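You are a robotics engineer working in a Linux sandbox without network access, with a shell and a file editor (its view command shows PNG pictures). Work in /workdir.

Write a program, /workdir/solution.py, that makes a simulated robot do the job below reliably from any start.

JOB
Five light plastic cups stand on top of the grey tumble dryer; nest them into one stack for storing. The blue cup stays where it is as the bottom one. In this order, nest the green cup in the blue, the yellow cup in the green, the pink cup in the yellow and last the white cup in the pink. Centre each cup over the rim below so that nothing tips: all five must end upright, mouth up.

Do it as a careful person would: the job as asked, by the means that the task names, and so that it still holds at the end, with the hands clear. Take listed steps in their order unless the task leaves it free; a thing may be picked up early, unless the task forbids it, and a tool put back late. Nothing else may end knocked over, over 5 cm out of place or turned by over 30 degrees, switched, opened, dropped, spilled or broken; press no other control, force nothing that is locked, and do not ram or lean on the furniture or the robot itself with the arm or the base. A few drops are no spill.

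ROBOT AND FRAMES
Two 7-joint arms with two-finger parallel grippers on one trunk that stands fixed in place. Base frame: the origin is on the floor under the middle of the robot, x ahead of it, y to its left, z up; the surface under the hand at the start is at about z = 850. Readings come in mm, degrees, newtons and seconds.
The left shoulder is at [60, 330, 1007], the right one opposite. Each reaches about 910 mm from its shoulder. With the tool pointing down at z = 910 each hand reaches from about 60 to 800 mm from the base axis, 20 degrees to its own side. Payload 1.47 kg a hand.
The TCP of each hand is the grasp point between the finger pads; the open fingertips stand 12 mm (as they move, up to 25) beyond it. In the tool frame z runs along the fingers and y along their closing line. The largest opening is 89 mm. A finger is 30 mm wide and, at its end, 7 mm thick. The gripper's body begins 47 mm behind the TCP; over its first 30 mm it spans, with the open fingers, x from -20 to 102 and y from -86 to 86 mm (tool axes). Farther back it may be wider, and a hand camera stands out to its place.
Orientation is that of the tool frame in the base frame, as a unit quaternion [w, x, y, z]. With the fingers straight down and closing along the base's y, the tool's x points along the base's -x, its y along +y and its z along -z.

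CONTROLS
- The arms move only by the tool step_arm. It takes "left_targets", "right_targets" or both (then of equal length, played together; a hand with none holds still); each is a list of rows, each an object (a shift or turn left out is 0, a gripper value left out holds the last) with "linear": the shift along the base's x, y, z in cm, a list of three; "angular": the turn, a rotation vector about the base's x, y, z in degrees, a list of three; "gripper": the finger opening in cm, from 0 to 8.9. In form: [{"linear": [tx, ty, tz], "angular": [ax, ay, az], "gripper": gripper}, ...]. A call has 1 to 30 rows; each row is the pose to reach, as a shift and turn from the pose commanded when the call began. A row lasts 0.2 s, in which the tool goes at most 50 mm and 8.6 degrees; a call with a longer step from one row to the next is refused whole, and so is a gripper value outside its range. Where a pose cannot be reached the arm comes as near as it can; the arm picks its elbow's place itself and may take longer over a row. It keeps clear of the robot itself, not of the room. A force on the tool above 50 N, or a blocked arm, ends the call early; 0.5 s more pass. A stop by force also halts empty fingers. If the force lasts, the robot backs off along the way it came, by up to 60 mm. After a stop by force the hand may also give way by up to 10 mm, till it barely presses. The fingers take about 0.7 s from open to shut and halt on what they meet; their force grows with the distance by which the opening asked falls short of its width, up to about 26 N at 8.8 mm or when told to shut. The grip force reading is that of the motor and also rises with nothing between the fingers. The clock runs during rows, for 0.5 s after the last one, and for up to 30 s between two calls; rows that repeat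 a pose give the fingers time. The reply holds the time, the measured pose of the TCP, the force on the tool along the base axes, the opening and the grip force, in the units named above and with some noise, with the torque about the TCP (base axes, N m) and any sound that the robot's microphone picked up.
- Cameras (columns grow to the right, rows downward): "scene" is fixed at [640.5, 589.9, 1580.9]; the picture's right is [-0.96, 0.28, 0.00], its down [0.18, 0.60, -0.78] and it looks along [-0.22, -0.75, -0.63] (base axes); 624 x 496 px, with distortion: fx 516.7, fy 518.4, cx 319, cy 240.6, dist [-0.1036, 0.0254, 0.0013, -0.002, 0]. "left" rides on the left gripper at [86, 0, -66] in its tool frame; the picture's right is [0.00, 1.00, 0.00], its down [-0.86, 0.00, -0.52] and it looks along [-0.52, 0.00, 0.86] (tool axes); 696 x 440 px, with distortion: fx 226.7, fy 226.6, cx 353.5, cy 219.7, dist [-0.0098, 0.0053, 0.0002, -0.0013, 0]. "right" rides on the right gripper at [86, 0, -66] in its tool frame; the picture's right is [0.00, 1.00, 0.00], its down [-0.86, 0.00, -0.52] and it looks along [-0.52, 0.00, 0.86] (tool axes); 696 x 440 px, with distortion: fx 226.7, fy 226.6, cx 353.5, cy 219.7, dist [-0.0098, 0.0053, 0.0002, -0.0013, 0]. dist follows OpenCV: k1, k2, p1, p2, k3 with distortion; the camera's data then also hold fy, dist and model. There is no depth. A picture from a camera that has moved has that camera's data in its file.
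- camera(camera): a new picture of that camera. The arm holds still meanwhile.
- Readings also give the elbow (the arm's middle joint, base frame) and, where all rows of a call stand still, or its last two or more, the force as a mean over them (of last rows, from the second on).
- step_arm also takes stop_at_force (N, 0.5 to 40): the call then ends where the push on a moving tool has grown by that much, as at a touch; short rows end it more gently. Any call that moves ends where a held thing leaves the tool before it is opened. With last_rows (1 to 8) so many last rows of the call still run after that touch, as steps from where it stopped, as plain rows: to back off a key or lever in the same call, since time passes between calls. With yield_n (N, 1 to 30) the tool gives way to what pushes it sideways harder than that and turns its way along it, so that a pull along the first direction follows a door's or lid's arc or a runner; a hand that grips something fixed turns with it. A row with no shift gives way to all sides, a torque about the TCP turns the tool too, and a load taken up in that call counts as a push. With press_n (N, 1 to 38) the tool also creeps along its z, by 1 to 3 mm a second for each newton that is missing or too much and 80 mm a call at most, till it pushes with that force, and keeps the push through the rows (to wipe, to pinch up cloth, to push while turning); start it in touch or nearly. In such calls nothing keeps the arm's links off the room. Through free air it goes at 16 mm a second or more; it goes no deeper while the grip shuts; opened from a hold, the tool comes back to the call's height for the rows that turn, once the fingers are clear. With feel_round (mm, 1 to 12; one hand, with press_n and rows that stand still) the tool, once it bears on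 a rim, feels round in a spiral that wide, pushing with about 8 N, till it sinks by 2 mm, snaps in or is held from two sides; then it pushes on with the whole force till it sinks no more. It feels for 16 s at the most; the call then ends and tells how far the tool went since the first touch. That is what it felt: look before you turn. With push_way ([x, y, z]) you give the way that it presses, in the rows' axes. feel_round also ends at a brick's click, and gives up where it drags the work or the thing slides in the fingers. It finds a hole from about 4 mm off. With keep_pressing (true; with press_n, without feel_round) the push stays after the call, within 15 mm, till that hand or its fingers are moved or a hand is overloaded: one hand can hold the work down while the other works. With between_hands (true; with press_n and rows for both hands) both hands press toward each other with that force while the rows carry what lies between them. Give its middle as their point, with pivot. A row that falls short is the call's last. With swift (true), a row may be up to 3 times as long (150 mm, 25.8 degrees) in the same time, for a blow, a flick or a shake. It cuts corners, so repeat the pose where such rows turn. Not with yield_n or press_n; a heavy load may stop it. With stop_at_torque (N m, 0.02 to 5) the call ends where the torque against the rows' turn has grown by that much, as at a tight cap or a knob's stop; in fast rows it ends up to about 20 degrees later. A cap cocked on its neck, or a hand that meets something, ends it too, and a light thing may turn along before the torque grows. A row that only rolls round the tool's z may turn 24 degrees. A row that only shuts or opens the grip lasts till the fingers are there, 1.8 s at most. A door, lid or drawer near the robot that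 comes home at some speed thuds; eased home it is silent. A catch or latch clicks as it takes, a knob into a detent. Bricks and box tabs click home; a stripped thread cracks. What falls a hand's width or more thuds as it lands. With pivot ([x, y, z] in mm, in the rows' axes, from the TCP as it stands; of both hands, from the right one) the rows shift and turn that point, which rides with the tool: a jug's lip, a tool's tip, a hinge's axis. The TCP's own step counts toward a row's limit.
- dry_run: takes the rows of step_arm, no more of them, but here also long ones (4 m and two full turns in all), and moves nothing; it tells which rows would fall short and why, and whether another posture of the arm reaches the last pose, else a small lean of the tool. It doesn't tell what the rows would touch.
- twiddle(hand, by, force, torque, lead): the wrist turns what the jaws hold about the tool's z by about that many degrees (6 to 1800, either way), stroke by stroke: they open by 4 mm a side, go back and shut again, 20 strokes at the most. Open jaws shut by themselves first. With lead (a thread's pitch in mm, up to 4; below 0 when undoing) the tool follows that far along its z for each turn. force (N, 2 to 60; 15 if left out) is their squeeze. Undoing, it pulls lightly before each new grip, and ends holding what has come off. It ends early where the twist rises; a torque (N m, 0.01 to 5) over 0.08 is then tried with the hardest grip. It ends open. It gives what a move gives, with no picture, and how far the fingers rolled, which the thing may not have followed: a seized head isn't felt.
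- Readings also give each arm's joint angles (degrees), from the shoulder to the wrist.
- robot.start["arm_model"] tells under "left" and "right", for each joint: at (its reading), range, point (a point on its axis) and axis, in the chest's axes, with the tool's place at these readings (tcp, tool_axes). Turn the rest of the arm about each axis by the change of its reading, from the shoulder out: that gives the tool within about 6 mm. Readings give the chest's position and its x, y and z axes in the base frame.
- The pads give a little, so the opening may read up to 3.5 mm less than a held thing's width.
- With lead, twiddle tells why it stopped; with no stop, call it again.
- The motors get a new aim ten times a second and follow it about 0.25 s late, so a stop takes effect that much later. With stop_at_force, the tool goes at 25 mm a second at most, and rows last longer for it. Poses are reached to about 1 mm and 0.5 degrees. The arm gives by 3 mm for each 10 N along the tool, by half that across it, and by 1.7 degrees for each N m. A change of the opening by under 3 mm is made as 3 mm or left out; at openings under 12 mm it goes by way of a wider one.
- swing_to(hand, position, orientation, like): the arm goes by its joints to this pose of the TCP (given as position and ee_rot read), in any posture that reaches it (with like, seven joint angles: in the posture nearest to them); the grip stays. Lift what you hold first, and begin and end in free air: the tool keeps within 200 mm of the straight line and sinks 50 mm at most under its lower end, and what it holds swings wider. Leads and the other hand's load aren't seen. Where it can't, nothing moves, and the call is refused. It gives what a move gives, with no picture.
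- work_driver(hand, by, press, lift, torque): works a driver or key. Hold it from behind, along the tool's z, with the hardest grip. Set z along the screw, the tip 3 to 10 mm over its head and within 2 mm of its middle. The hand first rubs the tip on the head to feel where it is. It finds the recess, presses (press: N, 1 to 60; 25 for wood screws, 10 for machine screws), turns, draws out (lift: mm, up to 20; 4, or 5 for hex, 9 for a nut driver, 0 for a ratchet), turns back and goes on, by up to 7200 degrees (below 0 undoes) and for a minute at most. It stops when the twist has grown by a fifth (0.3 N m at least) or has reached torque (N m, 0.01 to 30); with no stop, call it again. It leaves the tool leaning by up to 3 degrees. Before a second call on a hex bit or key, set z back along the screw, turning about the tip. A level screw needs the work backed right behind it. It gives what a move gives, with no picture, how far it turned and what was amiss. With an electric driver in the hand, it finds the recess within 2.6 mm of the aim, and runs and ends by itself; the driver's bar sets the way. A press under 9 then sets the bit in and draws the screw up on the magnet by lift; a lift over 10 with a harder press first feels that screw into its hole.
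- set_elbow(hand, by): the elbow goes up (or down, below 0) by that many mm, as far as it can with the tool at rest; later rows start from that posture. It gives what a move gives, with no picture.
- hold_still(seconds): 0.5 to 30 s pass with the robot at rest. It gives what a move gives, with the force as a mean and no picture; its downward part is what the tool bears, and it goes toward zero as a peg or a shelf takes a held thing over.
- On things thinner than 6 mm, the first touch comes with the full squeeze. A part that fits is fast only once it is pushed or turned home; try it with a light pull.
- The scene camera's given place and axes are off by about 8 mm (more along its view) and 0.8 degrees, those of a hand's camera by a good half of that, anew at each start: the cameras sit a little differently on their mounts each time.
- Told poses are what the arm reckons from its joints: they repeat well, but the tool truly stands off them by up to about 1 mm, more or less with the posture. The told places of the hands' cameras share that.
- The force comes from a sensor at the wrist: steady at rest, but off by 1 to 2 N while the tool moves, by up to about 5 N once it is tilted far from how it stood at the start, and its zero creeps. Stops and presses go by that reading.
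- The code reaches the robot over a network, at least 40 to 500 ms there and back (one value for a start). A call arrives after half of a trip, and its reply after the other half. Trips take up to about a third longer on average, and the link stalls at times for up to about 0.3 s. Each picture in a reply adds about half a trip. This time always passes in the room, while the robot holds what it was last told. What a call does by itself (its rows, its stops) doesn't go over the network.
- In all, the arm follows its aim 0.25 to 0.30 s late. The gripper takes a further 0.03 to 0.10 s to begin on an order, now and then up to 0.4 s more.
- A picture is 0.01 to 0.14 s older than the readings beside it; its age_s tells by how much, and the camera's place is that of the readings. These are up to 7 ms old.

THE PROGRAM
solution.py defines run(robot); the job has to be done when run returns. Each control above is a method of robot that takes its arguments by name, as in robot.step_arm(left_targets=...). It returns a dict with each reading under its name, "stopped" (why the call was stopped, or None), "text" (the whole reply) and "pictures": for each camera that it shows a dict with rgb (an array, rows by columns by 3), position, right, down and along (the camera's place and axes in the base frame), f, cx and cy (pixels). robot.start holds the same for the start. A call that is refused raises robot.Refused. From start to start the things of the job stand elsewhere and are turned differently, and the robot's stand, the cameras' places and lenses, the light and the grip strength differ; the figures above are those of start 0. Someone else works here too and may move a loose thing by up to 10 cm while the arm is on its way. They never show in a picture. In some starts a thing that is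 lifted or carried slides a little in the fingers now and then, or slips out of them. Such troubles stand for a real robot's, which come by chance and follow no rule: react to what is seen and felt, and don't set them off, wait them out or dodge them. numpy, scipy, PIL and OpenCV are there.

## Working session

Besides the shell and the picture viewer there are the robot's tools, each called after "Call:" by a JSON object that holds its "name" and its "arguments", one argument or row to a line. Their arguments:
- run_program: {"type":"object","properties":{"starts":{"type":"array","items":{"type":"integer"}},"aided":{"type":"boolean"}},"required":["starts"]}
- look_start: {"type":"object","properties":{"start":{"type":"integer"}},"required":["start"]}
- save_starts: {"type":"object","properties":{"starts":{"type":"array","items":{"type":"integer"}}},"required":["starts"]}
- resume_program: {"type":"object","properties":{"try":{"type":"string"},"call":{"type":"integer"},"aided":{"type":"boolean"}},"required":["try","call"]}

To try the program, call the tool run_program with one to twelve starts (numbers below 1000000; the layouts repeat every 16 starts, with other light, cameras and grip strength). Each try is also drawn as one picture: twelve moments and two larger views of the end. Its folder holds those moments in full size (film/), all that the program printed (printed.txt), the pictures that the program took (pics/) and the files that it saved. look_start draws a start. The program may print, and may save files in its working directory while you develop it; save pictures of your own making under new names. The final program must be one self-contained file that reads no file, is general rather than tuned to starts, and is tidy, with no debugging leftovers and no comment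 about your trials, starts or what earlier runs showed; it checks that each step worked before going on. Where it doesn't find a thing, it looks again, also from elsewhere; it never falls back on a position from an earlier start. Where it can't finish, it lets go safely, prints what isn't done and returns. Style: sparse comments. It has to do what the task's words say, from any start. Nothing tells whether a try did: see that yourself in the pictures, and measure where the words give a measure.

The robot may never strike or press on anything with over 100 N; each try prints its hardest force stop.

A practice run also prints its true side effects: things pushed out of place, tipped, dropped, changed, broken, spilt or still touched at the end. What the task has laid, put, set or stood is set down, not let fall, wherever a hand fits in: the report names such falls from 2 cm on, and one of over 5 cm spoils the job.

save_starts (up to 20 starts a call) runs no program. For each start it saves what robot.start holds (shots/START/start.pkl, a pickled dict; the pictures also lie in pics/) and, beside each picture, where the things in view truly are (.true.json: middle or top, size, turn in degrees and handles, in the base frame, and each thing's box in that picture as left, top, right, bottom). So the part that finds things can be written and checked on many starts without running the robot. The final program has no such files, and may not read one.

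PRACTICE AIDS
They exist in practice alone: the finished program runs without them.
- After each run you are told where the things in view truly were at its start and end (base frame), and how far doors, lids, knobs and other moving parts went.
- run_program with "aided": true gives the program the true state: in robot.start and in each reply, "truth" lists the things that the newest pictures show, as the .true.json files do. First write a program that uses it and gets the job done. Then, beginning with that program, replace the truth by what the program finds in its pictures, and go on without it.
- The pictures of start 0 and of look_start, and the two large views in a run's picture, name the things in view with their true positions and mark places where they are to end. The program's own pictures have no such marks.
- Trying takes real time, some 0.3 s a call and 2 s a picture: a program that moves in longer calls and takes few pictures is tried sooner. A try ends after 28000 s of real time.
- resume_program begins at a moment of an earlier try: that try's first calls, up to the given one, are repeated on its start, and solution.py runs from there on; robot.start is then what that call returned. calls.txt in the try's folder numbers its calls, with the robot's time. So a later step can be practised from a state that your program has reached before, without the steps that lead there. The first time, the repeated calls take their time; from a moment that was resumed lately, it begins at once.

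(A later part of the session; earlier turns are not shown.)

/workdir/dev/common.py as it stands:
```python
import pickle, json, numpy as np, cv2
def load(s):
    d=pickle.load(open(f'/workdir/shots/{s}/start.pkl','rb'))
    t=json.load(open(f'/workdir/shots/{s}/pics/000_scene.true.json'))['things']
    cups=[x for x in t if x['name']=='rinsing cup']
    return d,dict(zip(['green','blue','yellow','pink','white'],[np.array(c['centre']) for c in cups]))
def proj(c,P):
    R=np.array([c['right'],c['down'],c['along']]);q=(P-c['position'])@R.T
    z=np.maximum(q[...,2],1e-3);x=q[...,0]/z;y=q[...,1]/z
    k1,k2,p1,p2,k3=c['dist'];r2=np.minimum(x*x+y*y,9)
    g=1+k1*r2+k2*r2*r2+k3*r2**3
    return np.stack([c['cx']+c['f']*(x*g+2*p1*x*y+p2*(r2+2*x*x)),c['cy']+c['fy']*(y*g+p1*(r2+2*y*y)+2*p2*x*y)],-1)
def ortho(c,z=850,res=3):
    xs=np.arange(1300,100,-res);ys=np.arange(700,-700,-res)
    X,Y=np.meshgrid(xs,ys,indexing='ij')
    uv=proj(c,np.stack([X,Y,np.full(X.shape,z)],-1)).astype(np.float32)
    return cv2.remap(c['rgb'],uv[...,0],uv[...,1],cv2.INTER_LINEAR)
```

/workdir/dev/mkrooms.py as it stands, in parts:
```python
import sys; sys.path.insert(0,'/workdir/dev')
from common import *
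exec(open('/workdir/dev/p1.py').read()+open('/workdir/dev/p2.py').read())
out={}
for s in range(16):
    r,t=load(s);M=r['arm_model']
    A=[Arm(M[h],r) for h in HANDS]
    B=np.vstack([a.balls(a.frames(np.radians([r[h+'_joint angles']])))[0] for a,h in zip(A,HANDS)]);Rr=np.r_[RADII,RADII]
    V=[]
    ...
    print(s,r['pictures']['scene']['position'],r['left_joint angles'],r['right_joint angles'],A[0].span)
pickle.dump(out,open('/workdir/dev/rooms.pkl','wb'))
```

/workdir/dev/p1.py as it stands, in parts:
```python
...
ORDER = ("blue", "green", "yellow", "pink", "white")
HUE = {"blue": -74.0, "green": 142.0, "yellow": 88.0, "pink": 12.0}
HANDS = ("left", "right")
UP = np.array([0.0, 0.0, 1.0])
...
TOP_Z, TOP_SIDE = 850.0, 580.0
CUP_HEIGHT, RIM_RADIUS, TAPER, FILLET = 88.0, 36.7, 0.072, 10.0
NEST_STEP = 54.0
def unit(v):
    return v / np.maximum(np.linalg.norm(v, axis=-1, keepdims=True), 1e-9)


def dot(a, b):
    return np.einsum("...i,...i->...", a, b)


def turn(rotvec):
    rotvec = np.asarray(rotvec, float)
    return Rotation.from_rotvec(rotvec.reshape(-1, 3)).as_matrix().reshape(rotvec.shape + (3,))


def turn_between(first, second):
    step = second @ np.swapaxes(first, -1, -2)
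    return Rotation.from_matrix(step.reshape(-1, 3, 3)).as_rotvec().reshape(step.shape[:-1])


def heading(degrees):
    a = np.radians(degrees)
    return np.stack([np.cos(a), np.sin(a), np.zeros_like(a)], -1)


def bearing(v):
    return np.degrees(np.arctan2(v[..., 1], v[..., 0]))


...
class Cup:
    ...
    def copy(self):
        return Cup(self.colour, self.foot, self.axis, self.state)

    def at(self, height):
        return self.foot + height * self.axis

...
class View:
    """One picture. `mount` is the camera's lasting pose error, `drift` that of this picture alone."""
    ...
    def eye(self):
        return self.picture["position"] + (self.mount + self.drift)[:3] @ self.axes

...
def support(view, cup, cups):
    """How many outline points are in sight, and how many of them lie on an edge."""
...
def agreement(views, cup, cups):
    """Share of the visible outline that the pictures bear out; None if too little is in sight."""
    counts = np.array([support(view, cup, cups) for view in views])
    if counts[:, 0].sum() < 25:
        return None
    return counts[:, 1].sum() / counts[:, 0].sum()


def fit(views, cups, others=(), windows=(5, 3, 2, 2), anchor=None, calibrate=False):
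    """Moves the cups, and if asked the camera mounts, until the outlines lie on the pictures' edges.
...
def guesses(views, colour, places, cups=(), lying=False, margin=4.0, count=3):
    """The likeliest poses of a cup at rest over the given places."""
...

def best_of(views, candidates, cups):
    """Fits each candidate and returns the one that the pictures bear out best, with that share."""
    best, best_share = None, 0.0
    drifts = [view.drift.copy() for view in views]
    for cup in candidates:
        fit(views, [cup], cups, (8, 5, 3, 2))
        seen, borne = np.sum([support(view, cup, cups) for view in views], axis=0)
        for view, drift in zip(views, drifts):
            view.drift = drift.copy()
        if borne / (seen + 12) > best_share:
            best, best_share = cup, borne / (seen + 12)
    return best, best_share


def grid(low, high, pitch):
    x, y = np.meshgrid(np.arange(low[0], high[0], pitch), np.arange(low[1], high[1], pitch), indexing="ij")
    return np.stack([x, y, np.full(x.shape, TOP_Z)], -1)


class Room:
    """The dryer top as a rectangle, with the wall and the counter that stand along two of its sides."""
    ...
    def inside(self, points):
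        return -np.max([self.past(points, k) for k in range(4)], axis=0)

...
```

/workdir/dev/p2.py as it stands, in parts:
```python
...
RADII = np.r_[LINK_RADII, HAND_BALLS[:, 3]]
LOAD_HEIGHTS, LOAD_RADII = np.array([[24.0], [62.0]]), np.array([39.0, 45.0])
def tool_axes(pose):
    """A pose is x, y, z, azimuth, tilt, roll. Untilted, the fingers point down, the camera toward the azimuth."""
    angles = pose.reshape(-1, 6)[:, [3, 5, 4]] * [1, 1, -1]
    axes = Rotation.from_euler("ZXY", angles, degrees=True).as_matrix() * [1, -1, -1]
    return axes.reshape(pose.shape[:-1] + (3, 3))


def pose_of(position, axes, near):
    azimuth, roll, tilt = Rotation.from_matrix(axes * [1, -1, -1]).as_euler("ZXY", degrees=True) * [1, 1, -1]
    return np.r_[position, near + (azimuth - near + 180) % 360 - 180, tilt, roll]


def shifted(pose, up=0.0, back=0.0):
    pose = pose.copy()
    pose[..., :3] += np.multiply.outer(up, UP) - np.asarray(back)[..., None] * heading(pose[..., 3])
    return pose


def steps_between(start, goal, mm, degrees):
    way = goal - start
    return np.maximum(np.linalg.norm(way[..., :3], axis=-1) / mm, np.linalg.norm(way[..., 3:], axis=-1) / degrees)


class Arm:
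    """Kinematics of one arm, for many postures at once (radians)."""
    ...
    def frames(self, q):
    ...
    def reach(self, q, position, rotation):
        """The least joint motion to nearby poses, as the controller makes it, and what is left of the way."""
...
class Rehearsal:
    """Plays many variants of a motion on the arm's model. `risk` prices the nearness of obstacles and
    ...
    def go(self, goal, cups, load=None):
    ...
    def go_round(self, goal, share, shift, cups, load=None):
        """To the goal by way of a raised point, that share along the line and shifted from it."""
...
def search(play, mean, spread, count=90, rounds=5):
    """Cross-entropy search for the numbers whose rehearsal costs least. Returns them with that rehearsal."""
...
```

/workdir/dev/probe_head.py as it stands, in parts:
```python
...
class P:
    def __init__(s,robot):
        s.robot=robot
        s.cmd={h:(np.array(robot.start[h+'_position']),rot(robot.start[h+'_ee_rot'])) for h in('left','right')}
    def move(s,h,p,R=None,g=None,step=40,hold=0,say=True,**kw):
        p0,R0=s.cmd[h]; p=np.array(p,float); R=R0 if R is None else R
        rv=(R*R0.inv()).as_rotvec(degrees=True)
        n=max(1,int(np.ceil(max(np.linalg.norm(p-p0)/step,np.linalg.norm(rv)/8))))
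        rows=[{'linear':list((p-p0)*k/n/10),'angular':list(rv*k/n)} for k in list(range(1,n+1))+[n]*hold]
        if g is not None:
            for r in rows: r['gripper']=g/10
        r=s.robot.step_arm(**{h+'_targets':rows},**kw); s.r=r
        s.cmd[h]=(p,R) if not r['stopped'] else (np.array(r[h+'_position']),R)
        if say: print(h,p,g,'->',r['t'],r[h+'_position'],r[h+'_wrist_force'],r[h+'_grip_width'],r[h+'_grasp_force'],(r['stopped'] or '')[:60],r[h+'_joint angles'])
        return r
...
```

```bash
cd /workdir && python3 - <<'E'
s=open('dev/p1.py').read()
i=s.index("def best_of(");j=s.index("def grid(")
s=s[:i]+'''def best_of(views, candidates, others):
    """Fits each candidate, a list of cups, and returns the one that the pictures bear out best, with that share."""
    best, best_share = None, 0.0
    drifts = [view.drift.copy() for view in views]
    for group in candidates:
        fit(views, group, others, (8, 5, 3, 2))
        seen, borne = np.sum([support(view, cup, group + others) for view in views for cup in group], axis=0)
        for view, drift in zip(views, drifts):
            view.drift = drift.copy()
        if borne / (seen + 12) > best_share:
            best, best_share = group, borne / (seen + 12)
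    return best, best_share


'''+s[j:]
open('dev/p1.py','w').write(s)
E
cat > dev/p3.py <<'E'


# ---------------------------------------------------------------- moving

class Setback(Exception):
    """A step did not work."""


class Hand:
    """One hand: its commanded pose, its readings and the cup that it holds."""

    def __init__(self, robot, name):
        self.robot, self.name, self.cup = robot, name, None
        self.arm = Arm(robot.start["arm_model"][name], robot.start)
        self.read(robot.start)
        azimuth = self.arm.outward * np.degrees(self.q[6]) + bearing(self.position - self.arm.shoulder)
        self.pose = pose_of(self.position, self.axes, azimuth)
        self.parked = False

    def read(self, reply):
        self.position = np.array(reply[self.name + "_position"], float)
        self.axes = Rotation.from_quat(np.roll(reply[self.name + "_ee_rot"], -1)).as_matrix()
        self.q = np.radians(reply[self.name + "_joint angles"])
        self.width = reply[self.name + "_grip_width"]
        self.balls = self.arm.balls(self.arm.frames(self.q[None]))[0]
        if self.cup:
            self.cup.foot, self.cup.axis = self.position + self.axes @ self.cup_foot, self.axes @ self.cup_axis

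    def hold(self, cup):
        self.cup, cup.state = cup, "held"
        self.cup_foot, self.cup_axis = (cup.foot - self.position) @ self.axes, cup.axis @ self.axes

    def follow(self, reply, pose):
        self.read(reply)
        measured = pose_of(self.position, self.axes, pose[3])
        self.pose = measured if reply["stopped"] or steps_between(pose, measured, 3, 1.5) > 1 else pose.copy()
        self.parked = False
        return reply["stopped"]

    def play(self, poses, opening=None, **options):
        turns = np.degrees(turn_between(tool_axes(self.pose), tool_axes(poses)))
        rows = [{"linear": ((pose - self.pose)[:3] / 10).tolist(), "angular": angular.tolist()}
                for pose, angular in zip(poses, turns)]
        if opening is not None:
            rows = [dict(row, gripper=opening / 10) for row in rows]
        return self.follow(self.robot.step_arm(**{self.name + "_targets": rows}, **options), poses[-1])

    def move(self, *goals):
        for goal in goals:
            for _ in range(5):
                steps = steps_between(self.pose, goal, 20 if self.cup else 28, 5)
                if steps < 0.005:
                    break
                share = np.linspace(0, 1, int(min(steps, 27)) + 4)[1:, None]
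                stopped = self.play(self.pose + share ** 2 * (3 - 2 * share) * min(1, 27 / steps) * (goal - self.pose))
                if stopped:
                    raise Setback(f"the {self.name} hand was stopped: {stopped}")
            else:
                raise Setback(f"the {self.name} hand fell short of its goal")

    def feel(self, goal, force, pitch):
        """Creeps to the goal. Returns why it was stopped, if it was."""
        count = min(30, 1 + int(steps_between(self.pose, goal, pitch, 1)))
        return self.play(np.linspace(self.pose, goal, count + 1)[1:], stop_at_force=force)

    def grip(self, opening):
        self.play(np.tile(self.pose, (4, 1)), opening)

    def swivel(self, amount):
        hops = int(np.ceil(abs(amount) / 0.25))
        for _ in range(hops):
            like = np.degrees(self.arm.swivel(self.q[None], np.array([amount / hops]))[0])
            orientation = np.roll(Rotation.from_matrix(tool_axes(self.pose)).as_quat(), 1)
            reply = self.robot.swing_to(hand=self.name, position=self.pose[:3].tolist(),
                                        orientation=orientation.tolist(), like=like.tolist())
            if self.follow(reply, self.pose):
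                raise Setback(f"the {self.name} elbow was stopped: {reply['stopped']}")

    def level(self):
        """A pose in which the held cup stands upright."""
        tip = np.cross(self.cup.axis, UP)
        return pose_of(self.position, turn(unit(tip) * np.radians(self.cup.lean)) @ self.axes, self.pose[3])


def carrying(level, azimuth, cup_foot, target):
    """The poses, turned from `level` to these azimuths, that bring a held cup's foot to the target."""
    pose = level + np.zeros(np.shape(azimuth) + (6,))
    pose[..., 3] = azimuth
    pose[..., :3] = target - (tool_axes(pose) @ cup_foot[..., None])[..., 0]
    return pose


def worthwhile(swivel):
    return np.where(np.abs(swivel) < 0.15, 0.0, swivel)


# ---------------------------------------------------------------- the job

PARK = np.array([400.0, 270.0, 1290.0, -25.0, 58.0, 0.0])
GRIP_DEPTH, GRIP_OPENING, WIDE_OPEN = 14.0, 69.5, 89.0
POISE, LIFT = 46.0, 60.0
SINK = CUP_HEIGHT - NEST_STEP


class Job:
    def __init__(self, robot):
        self.robot = robot
        self.hands = [Hand(robot, name) for name in HANDS]
        self.mounts = {name: np.zeros(6) for name in HANDS + ("scene",)}
        self.cups = {}
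        self.height = 1
        self.room = None

    @property
    def stack(self):
        return [self.cups[colour] for colour in ORDER[:self.height] if colour in self.cups]

    def all_but(self, *colours):
        return [cup for cup in self.cups.values() if cup.colour not in colours]

    # ---- looking

    def view(self, name, picture):
        balls, radii = np.vstack([hand.balls for hand in self.hands]), np.tile(RADII, 2)
        apart = np.linalg.norm(balls - picture["position"], axis=1) > radii + 8
        return View(name, picture, self.mounts[name], balls[apart], radii[apart])

    def look(self, *names):
        return [self.view(name, self.robot.camera(camera=name)["pictures"][name]) for name in names or self.mounts]

    def find(self, views, colour):
        """Searches the whole top for a loose cup, or for the stack that has this cup on top."""
        stack = self.stack if colour == ORDER[self.height - 1] and self.height > 1 else []
        others = self.all_but(colour, *[cup.colour for cup in stack])
        if stack:
            top = stack[-1].foot
            found = guesses(views, colour, self.room.places(5) + (top[2] - TOP_Z) * UP, others)
            group, share = best_of(views, [[Cup(cup.colour, cup.foot + guess.foot - top, cup.axis, cup.state)
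                                            for cup in stack] for guess in found], others)
        else:
            group, share = best_of(views, [[cup] for cup in guesses(views, colour, self.room.places(5), others)], others)
        log("find", colour, round(share, 2), group and group[-1].foot)
        if share < 0.55:
            return False
        self.cups.update({cup.colour: cup for cup in group})
        return True

    def observe(self, views):
        """Brings all cups up to date. Returns the colours that these pictures do not bear out."""
        held = [hand for hand in self.hands if hand.cup]
        for hand in held:
            fit(views, [hand.cup], self.all_but(hand.cup.colour), (20, 12, 7))
        before = {colour: cup.copy() for colour, cup in self.cups.items()}
        fit(views, self.all_but())
        missing = set()
        for colour in ORDER[self.height - 1:]:
            cup = self.cups.get(colour)
            share = agreement(views, cup, self.all_but()) if cup else 0.0
            if share is None:
                missing.add(colour)
            elif share < 0.5:
                log("low share", colour, round(share, 2))
                if cup:
                    cup.foot, cup.axis = before[colour].foot, before[colour].axis
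                if (cup and cup.state == "held") or not self.find(views, colour):
                    missing.add(colour)
        for hand in held:
            hand.hold(hand.cup)
        report(self, views, missing)
        return missing

    def lookout(self, hand, place):
        pose = np.r_[place[:2], TOP_Z + 190 + NEST_STEP * self.height, bearing(place - hand.arm.shoulder), 35.0, 0.0]
        return shifted(pose, back=max(130.0, np.linalg.norm(pose[:3] - hand.arm.shoulder) - 560))

    def survey(self):
        """Finds the cups and the room, and from several viewpoints how each camera really sits."""
        views = [self.view(name, picture) for name, picture in self.robot.start["pictures"].items()]
        places = grid((250, -520), (1050, 520), 8).reshape(-1, 3)
        for _ in range(3):
            cups = [cup for colour in HUE for cup in guesses(views, colour, places, margin=10, count=1)]
            fit(views, cups, windows=(14, 10, 7, 5, 3, 2), calibrate=True)
            cups = [cup for cup in cups if (agreement(views, cup, cups) or 0) > 0.4]
            if len(cups) > 1:
                break
            for hand in self.hands:
                hand.move(shifted(hand.pose, up=40))
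            views = self.look()
        else:
            raise Setback("the cups are not in sight")
        self.room, self.cups = Room(views, cups), {cup.colour: cup for cup in cups}
        for colour in ORDER:
            if colour not in self.cups:
                self.find(views, colour)
        self.park()
        views += self.look()
        middle = np.mean([cup.foot for cup in cups], axis=0)
        for hand in self.hands:
            self.travel(hand, self.lookout(hand, middle))
            views += self.look(hand.name)
            self.park()
        fit(views, self.all_but(), windows=(10, 7, 5, 3, 2, 2), calibrate=True)
        report(self, views, ())
        self.room = Room(views, self.all_but())

    def take_stock(self, needed):
        """With the hands clear, makes sure of the needed cups, looking from elsewhere if it must."""
        self.park()
        views = self.look()
        missing = self.observe(views)
        corners = [self.room.centre + 130 * (a + b) for a, b in zip(self.room.ways, np.roll(self.room.ways, 1, 0))]
        for place in [self.room.centre] + corners:
            if not missing & needed:
                return
            hand = min(self.hands, key=lambda hand: np.linalg.norm(place - hand.arm.shoulder))
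            self.travel(hand, self.lookout(hand, place))
            missing = self.observe(views + self.look(hand.name))
            self.park()
        if missing & needed:
            raise Setback(f"the {min(missing & needed)} cup is not to be found")

    # ---- planning

    def rehearse(self, hand, count):
        return Rehearsal(hand, self.hands[hand is self.hands[0]], self.room, count)

    def travel(self, hand, goal):
        """Takes an empty hand to a free pose near the goal."""
        def play(numbers):
            rehearsal = self.rehearse(hand, len(numbers))
            rehearsal.swivel(worthwhile(numbers[:, 0]), self.all_but())
            rehearsal.go_round(goal + numbers[:, 1:7], 0.4, numbers[:, 7:], self.all_but())
            rehearsal.risk += np.sum((numbers[:, 1:7] / [50, 50, 50, 20, 12, 1]) ** 2, axis=1)
            return rehearsal

        spread = np.array([0.3, 25, 25, 25, 8, 5, 0, 50, 50, 40, 20, 12])
        numbers, rehearsal = search(play, np.zeros(12), spread, 60, 4)
        if rehearsal.margin[0] < 15:
            numbers, rehearsal = search(play, numbers, 1.5 * spread, 120, 6)
        log("travel", hand.name, numbers, rehearsal.risk, rehearsal.margin, rehearsal.effort)
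        if rehearsal.margin[0] < 0:
            raise Setback(f"the {hand.name} hand has no free way")
        hand.swivel(worthwhile(numbers[0]))
        hand.move(*[pose[0] for pose in rehearsal.path])

    def park(self):
        for hand in self.hands:
            if not hand.parked:
                self.travel(hand, PARK * [1, hand.arm.outward, 1, hand.arm.outward, 1, 1])
                hand.parked = True

    def deliver(self, rehearsal, colour, level, cup_foot, cup_axis, numbers):
        """Rehearses the way of a lifted cup: to a pose with a view of the stack, over it, down and away."""
        others = self.all_but(colour)
        seat = carrying(level, numbers[:, 0], cup_foot, self.stack[-1].at(NEST_STEP))
        load = cup_foot[..., None, :] + LOAD_HEIGHTS * cup_axis[..., None, :]
        rehearsal.go_round(shifted(seat, SINK + 40, 50 + 1.2 * seat[:, 4]), 0.3, numbers[:, 1:], others, load)
        for pose in (shifted(seat, SINK + 25), seat, shifted(seat, 70, 0.5 * seat[:, 4])):
            rehearsal.go(pose, others)

    def plan_pick(self, cup):
        """The hand, elbow swing and path (via, hover, poise, grasp) that best suit both pick and delivery."""
        others, plans = self.all_but(cup.colour), []
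        for hand in self.hands:
            def play(numbers):
                tilt = np.clip(numbers[:, 4], 0, 72)
                grasp = np.tile(np.r_[cup.at(CUP_HEIGHT - GRIP_DEPTH), 0, 0, 0], (len(numbers), 1))
                grasp[:, 3], grasp[:, 4] = numbers[:, 5], tilt
                rehearsal = self.rehearse(hand, len(numbers))
                rehearsal.swivel(worthwhile(numbers[:, 0]), self.all_but())
                rehearsal.go_round(shifted(grasp, 100, 0.5 * tilt), 0.6, numbers[:, 1:4], self.all_but())
                for pose in (shifted(grasp, POISE), grasp, shifted(grasp, LIFT)):
                    rehearsal.go(pose, others)
                axes = tool_axes(grasp)
                self.deliver(rehearsal, cup.colour, grasp, (cup.foot - grasp[0, :3]) @ axes, cup.axis @ axes, numbers[:, 6:])
                rehearsal.risk += 0.02 * tilt
                return rehearsal

            to_cup, to_stack = cup.foot - hand.arm.shoulder, self.stack[-1].foot - hand.arm.shoulder
            far = max(np.linalg.norm(to_cup[:2]), np.linalg.norm(to_stack[:2]) + 25 * self.height)
            if np.linalg.norm(to_cup[:2]) < 900:
                mean = [0, 0, 0, 0, np.clip((far - 560) / 4.5, 15, 62), bearing(to_cup), bearing(to_stack), 0, 0, 0]
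                spread = np.array([0.35, 40, 40, 40, 12, 18, 18, 40, 40, 40])
                numbers, rehearsal = search(play, mean, spread)
                if rehearsal.margin[0] < 8:
                    numbers, rehearsal = search(play, numbers, 1.5 * spread, 150, 6)
                log("plan", cup.colour, hand.name, numbers, rehearsal.risk, rehearsal.margin, rehearsal.effort)
                if rehearsal.margin[0] > 0:
                    plans.append((rehearsal.risk[0] + 0.4 * rehearsal.effort[0], hand, numbers, rehearsal))
        if not plans:
            raise Setback(f"neither hand has a free way with the {cup.colour} cup")
        _, hand, numbers, rehearsal = min(plans, key=lambda plan: plan[0])
        return hand, numbers, [pose[0] for pose in rehearsal.path[:4]]

    # ---- handling

    def pick(self, colour):
        planned = self.cups[colour].foot.copy()
        hand, numbers, (via, hover, poise, grasp) = self.plan_pick(self.cups[colour])
        hand.swivel(worthwhile(numbers[0]))
        hand.move(via, hover)
        for cameras, pose in (((hand.name, "scene"), poise), ((hand.name,), grasp)):
            missing = self.observe(self.look(*cameras))
            cup = self.cups[colour]
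            if colour in missing or np.linalg.norm(cup.foot - planned) > 15:
                raise Setback(f"the {colour} cup has moved")
            pose[:2] = cup.foot[:2]
            rehearsal = self.rehearse(hand, 1)
            rehearsal.go(pose, self.all_but(colour))
            if rehearsal.margin[0] < -3:
                raise Setback(f"the way to the {colour} cup is no longer free")
            if pose is poise:
                hand.move(poise)
        hand.move(shifted(grasp, POISE))
        if hand.feel(grasp, 4, 5):
            raise Setback(f"the fingers met something on the way down to the {colour} cup")
        hand.grip(GRIP_OPENING)
        log("gripped", hand.width)
        if not GRIP_OPENING + 1 < hand.width < 2 * RIM_RADIUS + 4:
            raise Setback(f"the {colour} cup is not between the fingers")
        closing = hand.axes[:, 1] * [1, 1, 0]
        cup.foot += dot(hand.position - cup.foot, closing) * closing
        hand.hold(cup)
        hand.move(shifted(grasp, LIFT))
        return hand, numbers[6:]

    def check_hold(self, hand, views):
        missing = self.observe(views)
        if hand.cup.colour in missing or hand.width < GRIP_OPENING + 0.7:
            raise Setback(f"the {hand.cup.colour} cup has left the fingers")
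        return missing

    def carry(self, hand, numbers):
        def play(trials):
            rehearsal = self.rehearse(hand, len(trials))
            self.deliver(rehearsal, hand.cup.colour, hand.level(), hand.cup_foot, hand.cup_axis, trials)
            return rehearsal

        rehearsal = play(numbers[None])
        if rehearsal.margin[0] < 10 or rehearsal.miss > 1:
            numbers, rehearsal = search(play, numbers, [15, 40, 40, 40], 60, 4)
        log("carry", numbers, rehearsal.risk, rehearsal.margin)
        if rehearsal.margin[0] < 0:
            raise Setback(f"there is no free way to the stack with the {hand.cup.colour} cup")
        hand.move(*[pose[0] for pose in rehearsal.path[:2]])

    def over_stack(self, hand, height):
        return carrying(hand.level(), hand.pose[3], hand.cup_foot, self.stack[-1].rim + height * UP)

    def place(self, hand, numbers):
        cup = hand.cup
        for _ in range(4):
            planned = self.stack[-1].foot.copy()
            self.carry(hand, numbers)
            if self.stack[-1].colour in self.check_hold(hand, self.look()):
                raise Setback("the stack is out of sight")
            if np.linalg.norm(self.stack[-1].foot - planned) > 15:
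                continue
            hand.move(self.over_stack(hand, 25))
            for _ in range(4):
                hand.move(self.over_stack(hand, 10))
                self.check_hold(hand, self.look())
                off = np.linalg.norm((cup.foot - self.stack[-1].rim)[:2])
                log("off", cup.foot - self.stack[-1].rim, cup.lean)
                if off > 15 or (off < 1.5 and cup.lean < 2):
                    break
            if off > 2.5:
                hand.move(shifted(hand.pose, up=30))
                continue
            hand.move(self.over_stack(hand, 10))
            stopped = hand.feel(self.over_stack(hand, -SINK - 3), 3, 2.5)
            depth = (self.stack[-1].rim - cup.foot)[2]
            log("depth", depth, stopped)
            if depth > 12:
                return
            hand.move(shifted(hand.pose, up=40))
        raise Setback(f"the {cup.colour} cup would not go in")

    def release(self, hand, state):
        if hand.cup:
            hand.cup.state, hand.cup = state, None
        hand.grip(WIDE_OPEN)
        hand.move(shifted(hand.pose, 45), shifted(hand.pose, 70, 0.5 * hand.pose[4]))

    def nest(self, colour):
        hand, numbers = self.pick(colour)
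        self.check_hold(hand, self.look(hand.name))
        self.place(hand, numbers)
        self.release(hand, "nested")
        self.height += 1

    def work(self):
        self.survey()
        for colour in ORDER[1:]:
            self.take_stock({ORDER[self.height - 1], colour})
            self.nest(colour)
        self.take_stock({ORDER[-1]})


def run(robot):
    job = Job(robot)
    try:
        job.work()
    except (Setback, robot.Refused) as reason:
        print(f"Not done: {reason}.")
E
sed -i 's/ or rehearsal.miss > 1:/:/' dev/p3.py
cat > dev/t_plan.py <<'E'
import sys,time; sys.path.insert(0,'/workdir/dev')
from common import *
exec(open('/workdir/dev/p1.py').read()+open('/workdir/dev/p2.py').read()+open('/workdir/dev/p3.py').read())
np.set_printoptions(precision=1,suppress=True,linewidth=200)
V=False
def log(*a):
    if V or a[0]=='plan': print('  ',*a)
rooms=pickle.load(open('/workdir/dev/rooms.pkl','rb'))
class Mock:
    class Refused(Exception): pass
    def __init__(s,r):
        s.start=r; s.arm={h:Arm(r['arm_model'][h],r) for h in HANDS}; s.q={h:np.radians([r[h+'_joint angles']]) for h in HANDS}
        s.cmd={h:[x[0] for x in s.arm[h].frames(s.q[h])[2:]] for h in HANDS}; s.job=None; s.worst=np.full(8,1e3)
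    def reply(s):
        r={'stopped':None}
        for h in HANDS:
            f=s.arm[h].frames(s.q[h]); r[h+'_position']=f[2][0]; r[h+'_ee_rot']=np.roll(Rotation.from_matrix(f[3][0]).as_quat(),1); r[h+'_joint angles']=np.degrees(s.q[h][0]); r[h+'_grip_width']=73.
        return r
    def step_arm(s,**k):
        for h in HANDS:
            if h+'_targets' in k:
                p,R=s.cmd[h]; rows=k[h+'_targets']; assert len(rows)<=30
                last=(p,R)
                for row in rows:
                    c=[p+10*np.array(row['linear']),turn(np.radians(row['angular']))@R]
                    assert np.linalg.norm(c[0]-last[0])<50 and np.degrees(np.linalg.norm(turn_between(last[1],c[1])))<8.6
                    last=c
                    s.q[h]=s.arm[h].reach(s.q[h],c[0][None],c[1][None])[0]
                s.cmd[h]=c
        return s.reply()
    def swing_to(s,hand,position,orientation,like):
        s.q[hand]=np.radians([like]); return s.reply()
if __name__=='__main__':
  args=sys.argv[1:]
  if args[0]=='v': V=True; args=args[1:]
  for s in map(int,args):
    r,t=load(s%16); t0=time.time(); rng=np.random.default_rng(s)
    m=Mock(r); job=Job(m); job.room=Room.__new__(Room); job.room.__dict__=rooms[s%16]
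    job.cups={c:Cup(c,t[c]*[1,1,0]+[0,0,850]) for c in ORDER}
    if s>=16:
        c=ORDER[rng.integers(5)]
        while True:
            p=job.cups[c].foot+heading(rng.uniform(0,360))*rng.uniform(50,100)
            if job.room.inside(p)>40 and min(np.linalg.norm(o.foot-p) for o in job.all_but(c))>85: break
        job.cups[c].foot=p; print('moved',c,p)
    print('start',s)
    try:
        job.park()
        middle=np.mean([cup.foot for cup in job.all_but()],axis=0)
        for hand in job.hands:
            job.travel(hand,job.lookout(hand,middle)); job.park()
        for c in ORDER[1:]:
            cup=job.cups[c]
            hand,numbers,(via,hover,poise,grasp)=job.plan_pick(cup)
            hand.swivel(worthwhile(numbers[0])); hand.move(via,hover,poise,grasp); hand.hold(cup); hand.move(shifted(grasp,LIFT))
            job.carry(hand,numbers[6:]); hand.move(job.over_stack(hand,25),job.over_stack(hand,-SINK))
            job.release(hand,'nested'); job.height+=1; job.park()
    except Setback as e: print('   SETBACK',e)
    print('   time',round(time.time()-t0,1))
E
OMP_NUM_THREADS=1 python3 dev/t_plan.py v 0 5
```

```text
start 0
   travel left [   0.    -0.8    1.5   -0.4   -1.5   -0.2    0.   -13.4   90.1 -126.4   28.8   -0.3] [0.] [5.] [2.8]
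   travel right [   1.4   -3.7    2.8   -3.4   -4.9   -1.     0.   -69.1  136.9 -140.9  -44.6   -2.8] [2.8] [5.] [4.3]
   travel left [  0.   -0.5   0.1  -0.4  -1.    0.6   0.   31.   56.7 -83.4   8.   -3.1] [0.] [5.] [0.9]
   travel left [ -0.    1.3  -1.2   2.5   1.3  -0.1   0.    7.3  85.5 -75.5   8.2   3.6] [0.] [5.] [0.9]
   travel right [  0.   -2.4   0.9   1.5   0.3   0.7   0.    7.5  46.5 -42.3   3.8   1.3] [0.] [5.] [0.8]
   travel right [ -0.1   3.2   5.2   6.8  -3.6   1.    0.   14.8  13.5 -47.6   1.7   5.4] [0.1] [5.] [0.8]
   plan green left [  0.  -15.4  48.2 -83.7  21.3 -51.5 -90.    0.3  24.7 -21.8] [0.7] [4.9] [4.5]
   plan green right [  0.4 -72.   17.4 -27.2  52.9   4.9 -20.2 -40.6  17.8   5.1] [1.5] [5.] [5.5]
   carry [-96.7   3.4  13.6 -24.9] [0.2] [5.]
   travel left [   0.1    1.9   -0.9    2.7   -0.2   -0.6    0.   -15.4   92.1 -100.4   24.7    1.8] [0.] [4.9] [1.8]
   plan yellow left [   0.    22.9  -13.5 -180.8    6.3  -74.5  -69.2   47.8   13.8   -5.5] [0.2] [5.] [3.9]
   plan yellow right [   0.3   21.6   67.2 -157.4    8.8   28.2    6.6    3.2   15.4  -35.7] [0.3] [5.] [4.2]
   carry [-69.9  54.3 -17.   -5.3] [0.1] [5.]
   travel left [  0.1   0.4  -0.3   2.6  -0.4  -0.5   0.   -7.9  75.3 -80.   15.3   0.4] [0.] [4.9] [2.3]
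   plan pink left [  -1.1 -107.3   -9.7   46.6   90.6   -9.4  -14.1 -104.1   13.1   52.5] [30.2] [4.2] [12.7]
   plan pink right [  0.7 -29.9  25.2 -97.8  56.5 -20.   -6.7 -26.  -31.6  41.8] [2.5] [4.9] [5.7]
   carry [-11.7 -58.5  30.   -0.8] [0.4] [5.]
   travel right [  0.1  -0.6   4.3   3.6  -4.9   0.1   0.  -44.   15.3 -15.1   7.6   1. ] [0.1] [5.] [1.7]
   plan white left [  -0.2   30.7   -5.3 -153.4   19.6  -84.9  -56.2    2.6   -4.5  -18.3] [0.6] [4.9] [4.4]
   plan white right [   0.1   13.6   23.2 -160.7   20.7   26.4   17.1   23.4   58.7  -47.6] [0.6] [4.9] [4.2]
   carry [ 22.5  39.9  53.3 -33.3] [0.2] [4.9]
   travel right [ -0.1   6.3   5.4   6.7  -3.3  -0.1   0.   18.8 -20.1 -25.4  -0.7  -3. ] [0.1] [4.7] [2.2]
   time 33.9
start 5
   travel left [   0.     0.     2.4    0.7   -0.9   -0.1    0.   -20.    89.6 -130.1   28.3   -1.3] [0.] [5.] [2.7]
   travel right [   1.    -2.7    7.7    0.8   -3.5   -0.6    0.   -50.6  180.6 -120.4  -44.5    9.4] [2.5] [5.] [4.]
   travel left [  0.   -0.4   3.3  -0.8  -1.4   0.8   0.   27.9  81.8 -67.8   9.6  -1. ] [0.] [4.9] [1.3]
   travel left [ -0.    0.2  -1.1   0.1   0.2   0.2   0.    3.  114.8 -57.5  10.1   5.3] [0.] [4.9] [1.2]
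   travel right [  0.   -3.9   1.7   0.8   0.4   0.5   0.    4.5  57.2 -80.4   4.6  -2.9] [0.] [5.] [0.7]
   travel right [  0.    0.2   4.2   0.7  -4.5   0.4   0.   -7.   64.6 -73.    7.    3.5] [0.1] [5.] [0.8]
   plan green left [   0.1  -46.7   42.4  -46.7   32.7  -47.9 -104.6   14.3   36.9  -28.1] [1.] [4.9] [4.6]
   plan green right [   0.2 -102.8   17.1  -43.7   60.2   -0.2  -25.5 -134.4   -7.6   80.5] [3.8] [4.7] [6.8]
   carry [-109.4    8.8    1.1  -28.4] [0.3] [4.9]
   travel left [  0.    1.8  -1.1   0.8  -1.1  -0.3   0.    1.4  94.7 -61.7  22.4  -0.4] [0.] [4.9] [2.1]
   plan yellow left [   0.5   16.8  -38.3 -150.2   10.5  -35.9  -39.3   52.2   -1.8  -12.9] [0.3] [5.] [4.3]
   plan yellow right [   0.5   39.7   25.9 -155.2  -13.7   24.3   10.8    5.1   17.   -19.3] [0.1] [5.] [4.4]
   carry [  7.1  14.7  -6.7 -11.7] [0.1] [5.]
   travel right [  0.2  -1.5   5.    1.8  -3.1  -0.7   0.   26.5  10.3 -93.6   2.3  -1.2] [0.] [4.9] [2.5]
   plan pink right [  -0.   -82.2   18.  -115.5   39.7  -46.8  -11.6 -166.2   65.1   -8.5] [4.] [4.7] [6.5]
   carry [ -36.8 -164.8  120.6   23.1] [1.5] [4.9]
   travel right [  0.1   0.6   3.    1.4  -4.1  -0.1   0.  -21.4  66.1 -62.7  15.5  -7.7] [0.] [5.] [2.1]
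   plan white left [ -0.6  -8.9  46.8 -23.2  41.2 -81.6 -62.   -3.6  75.6   0.7] [1.3] [5.] [5.3]
   plan white right [   0.3   35.    15.1 -162.    13.5    5.7   23.    27.6   25.3  -27.6] [0.4] [4.9] [4.4]
   carry [ 20.7  34.   18.  -34.9] [0.1] [4.9]
   travel right [  0.1   2.    6.2   1.   -3.   -0.7   0.   15.1  40.2 -39.8   0.6   1.3] [0.] [4.6] [2.2]
   time 30.1
```

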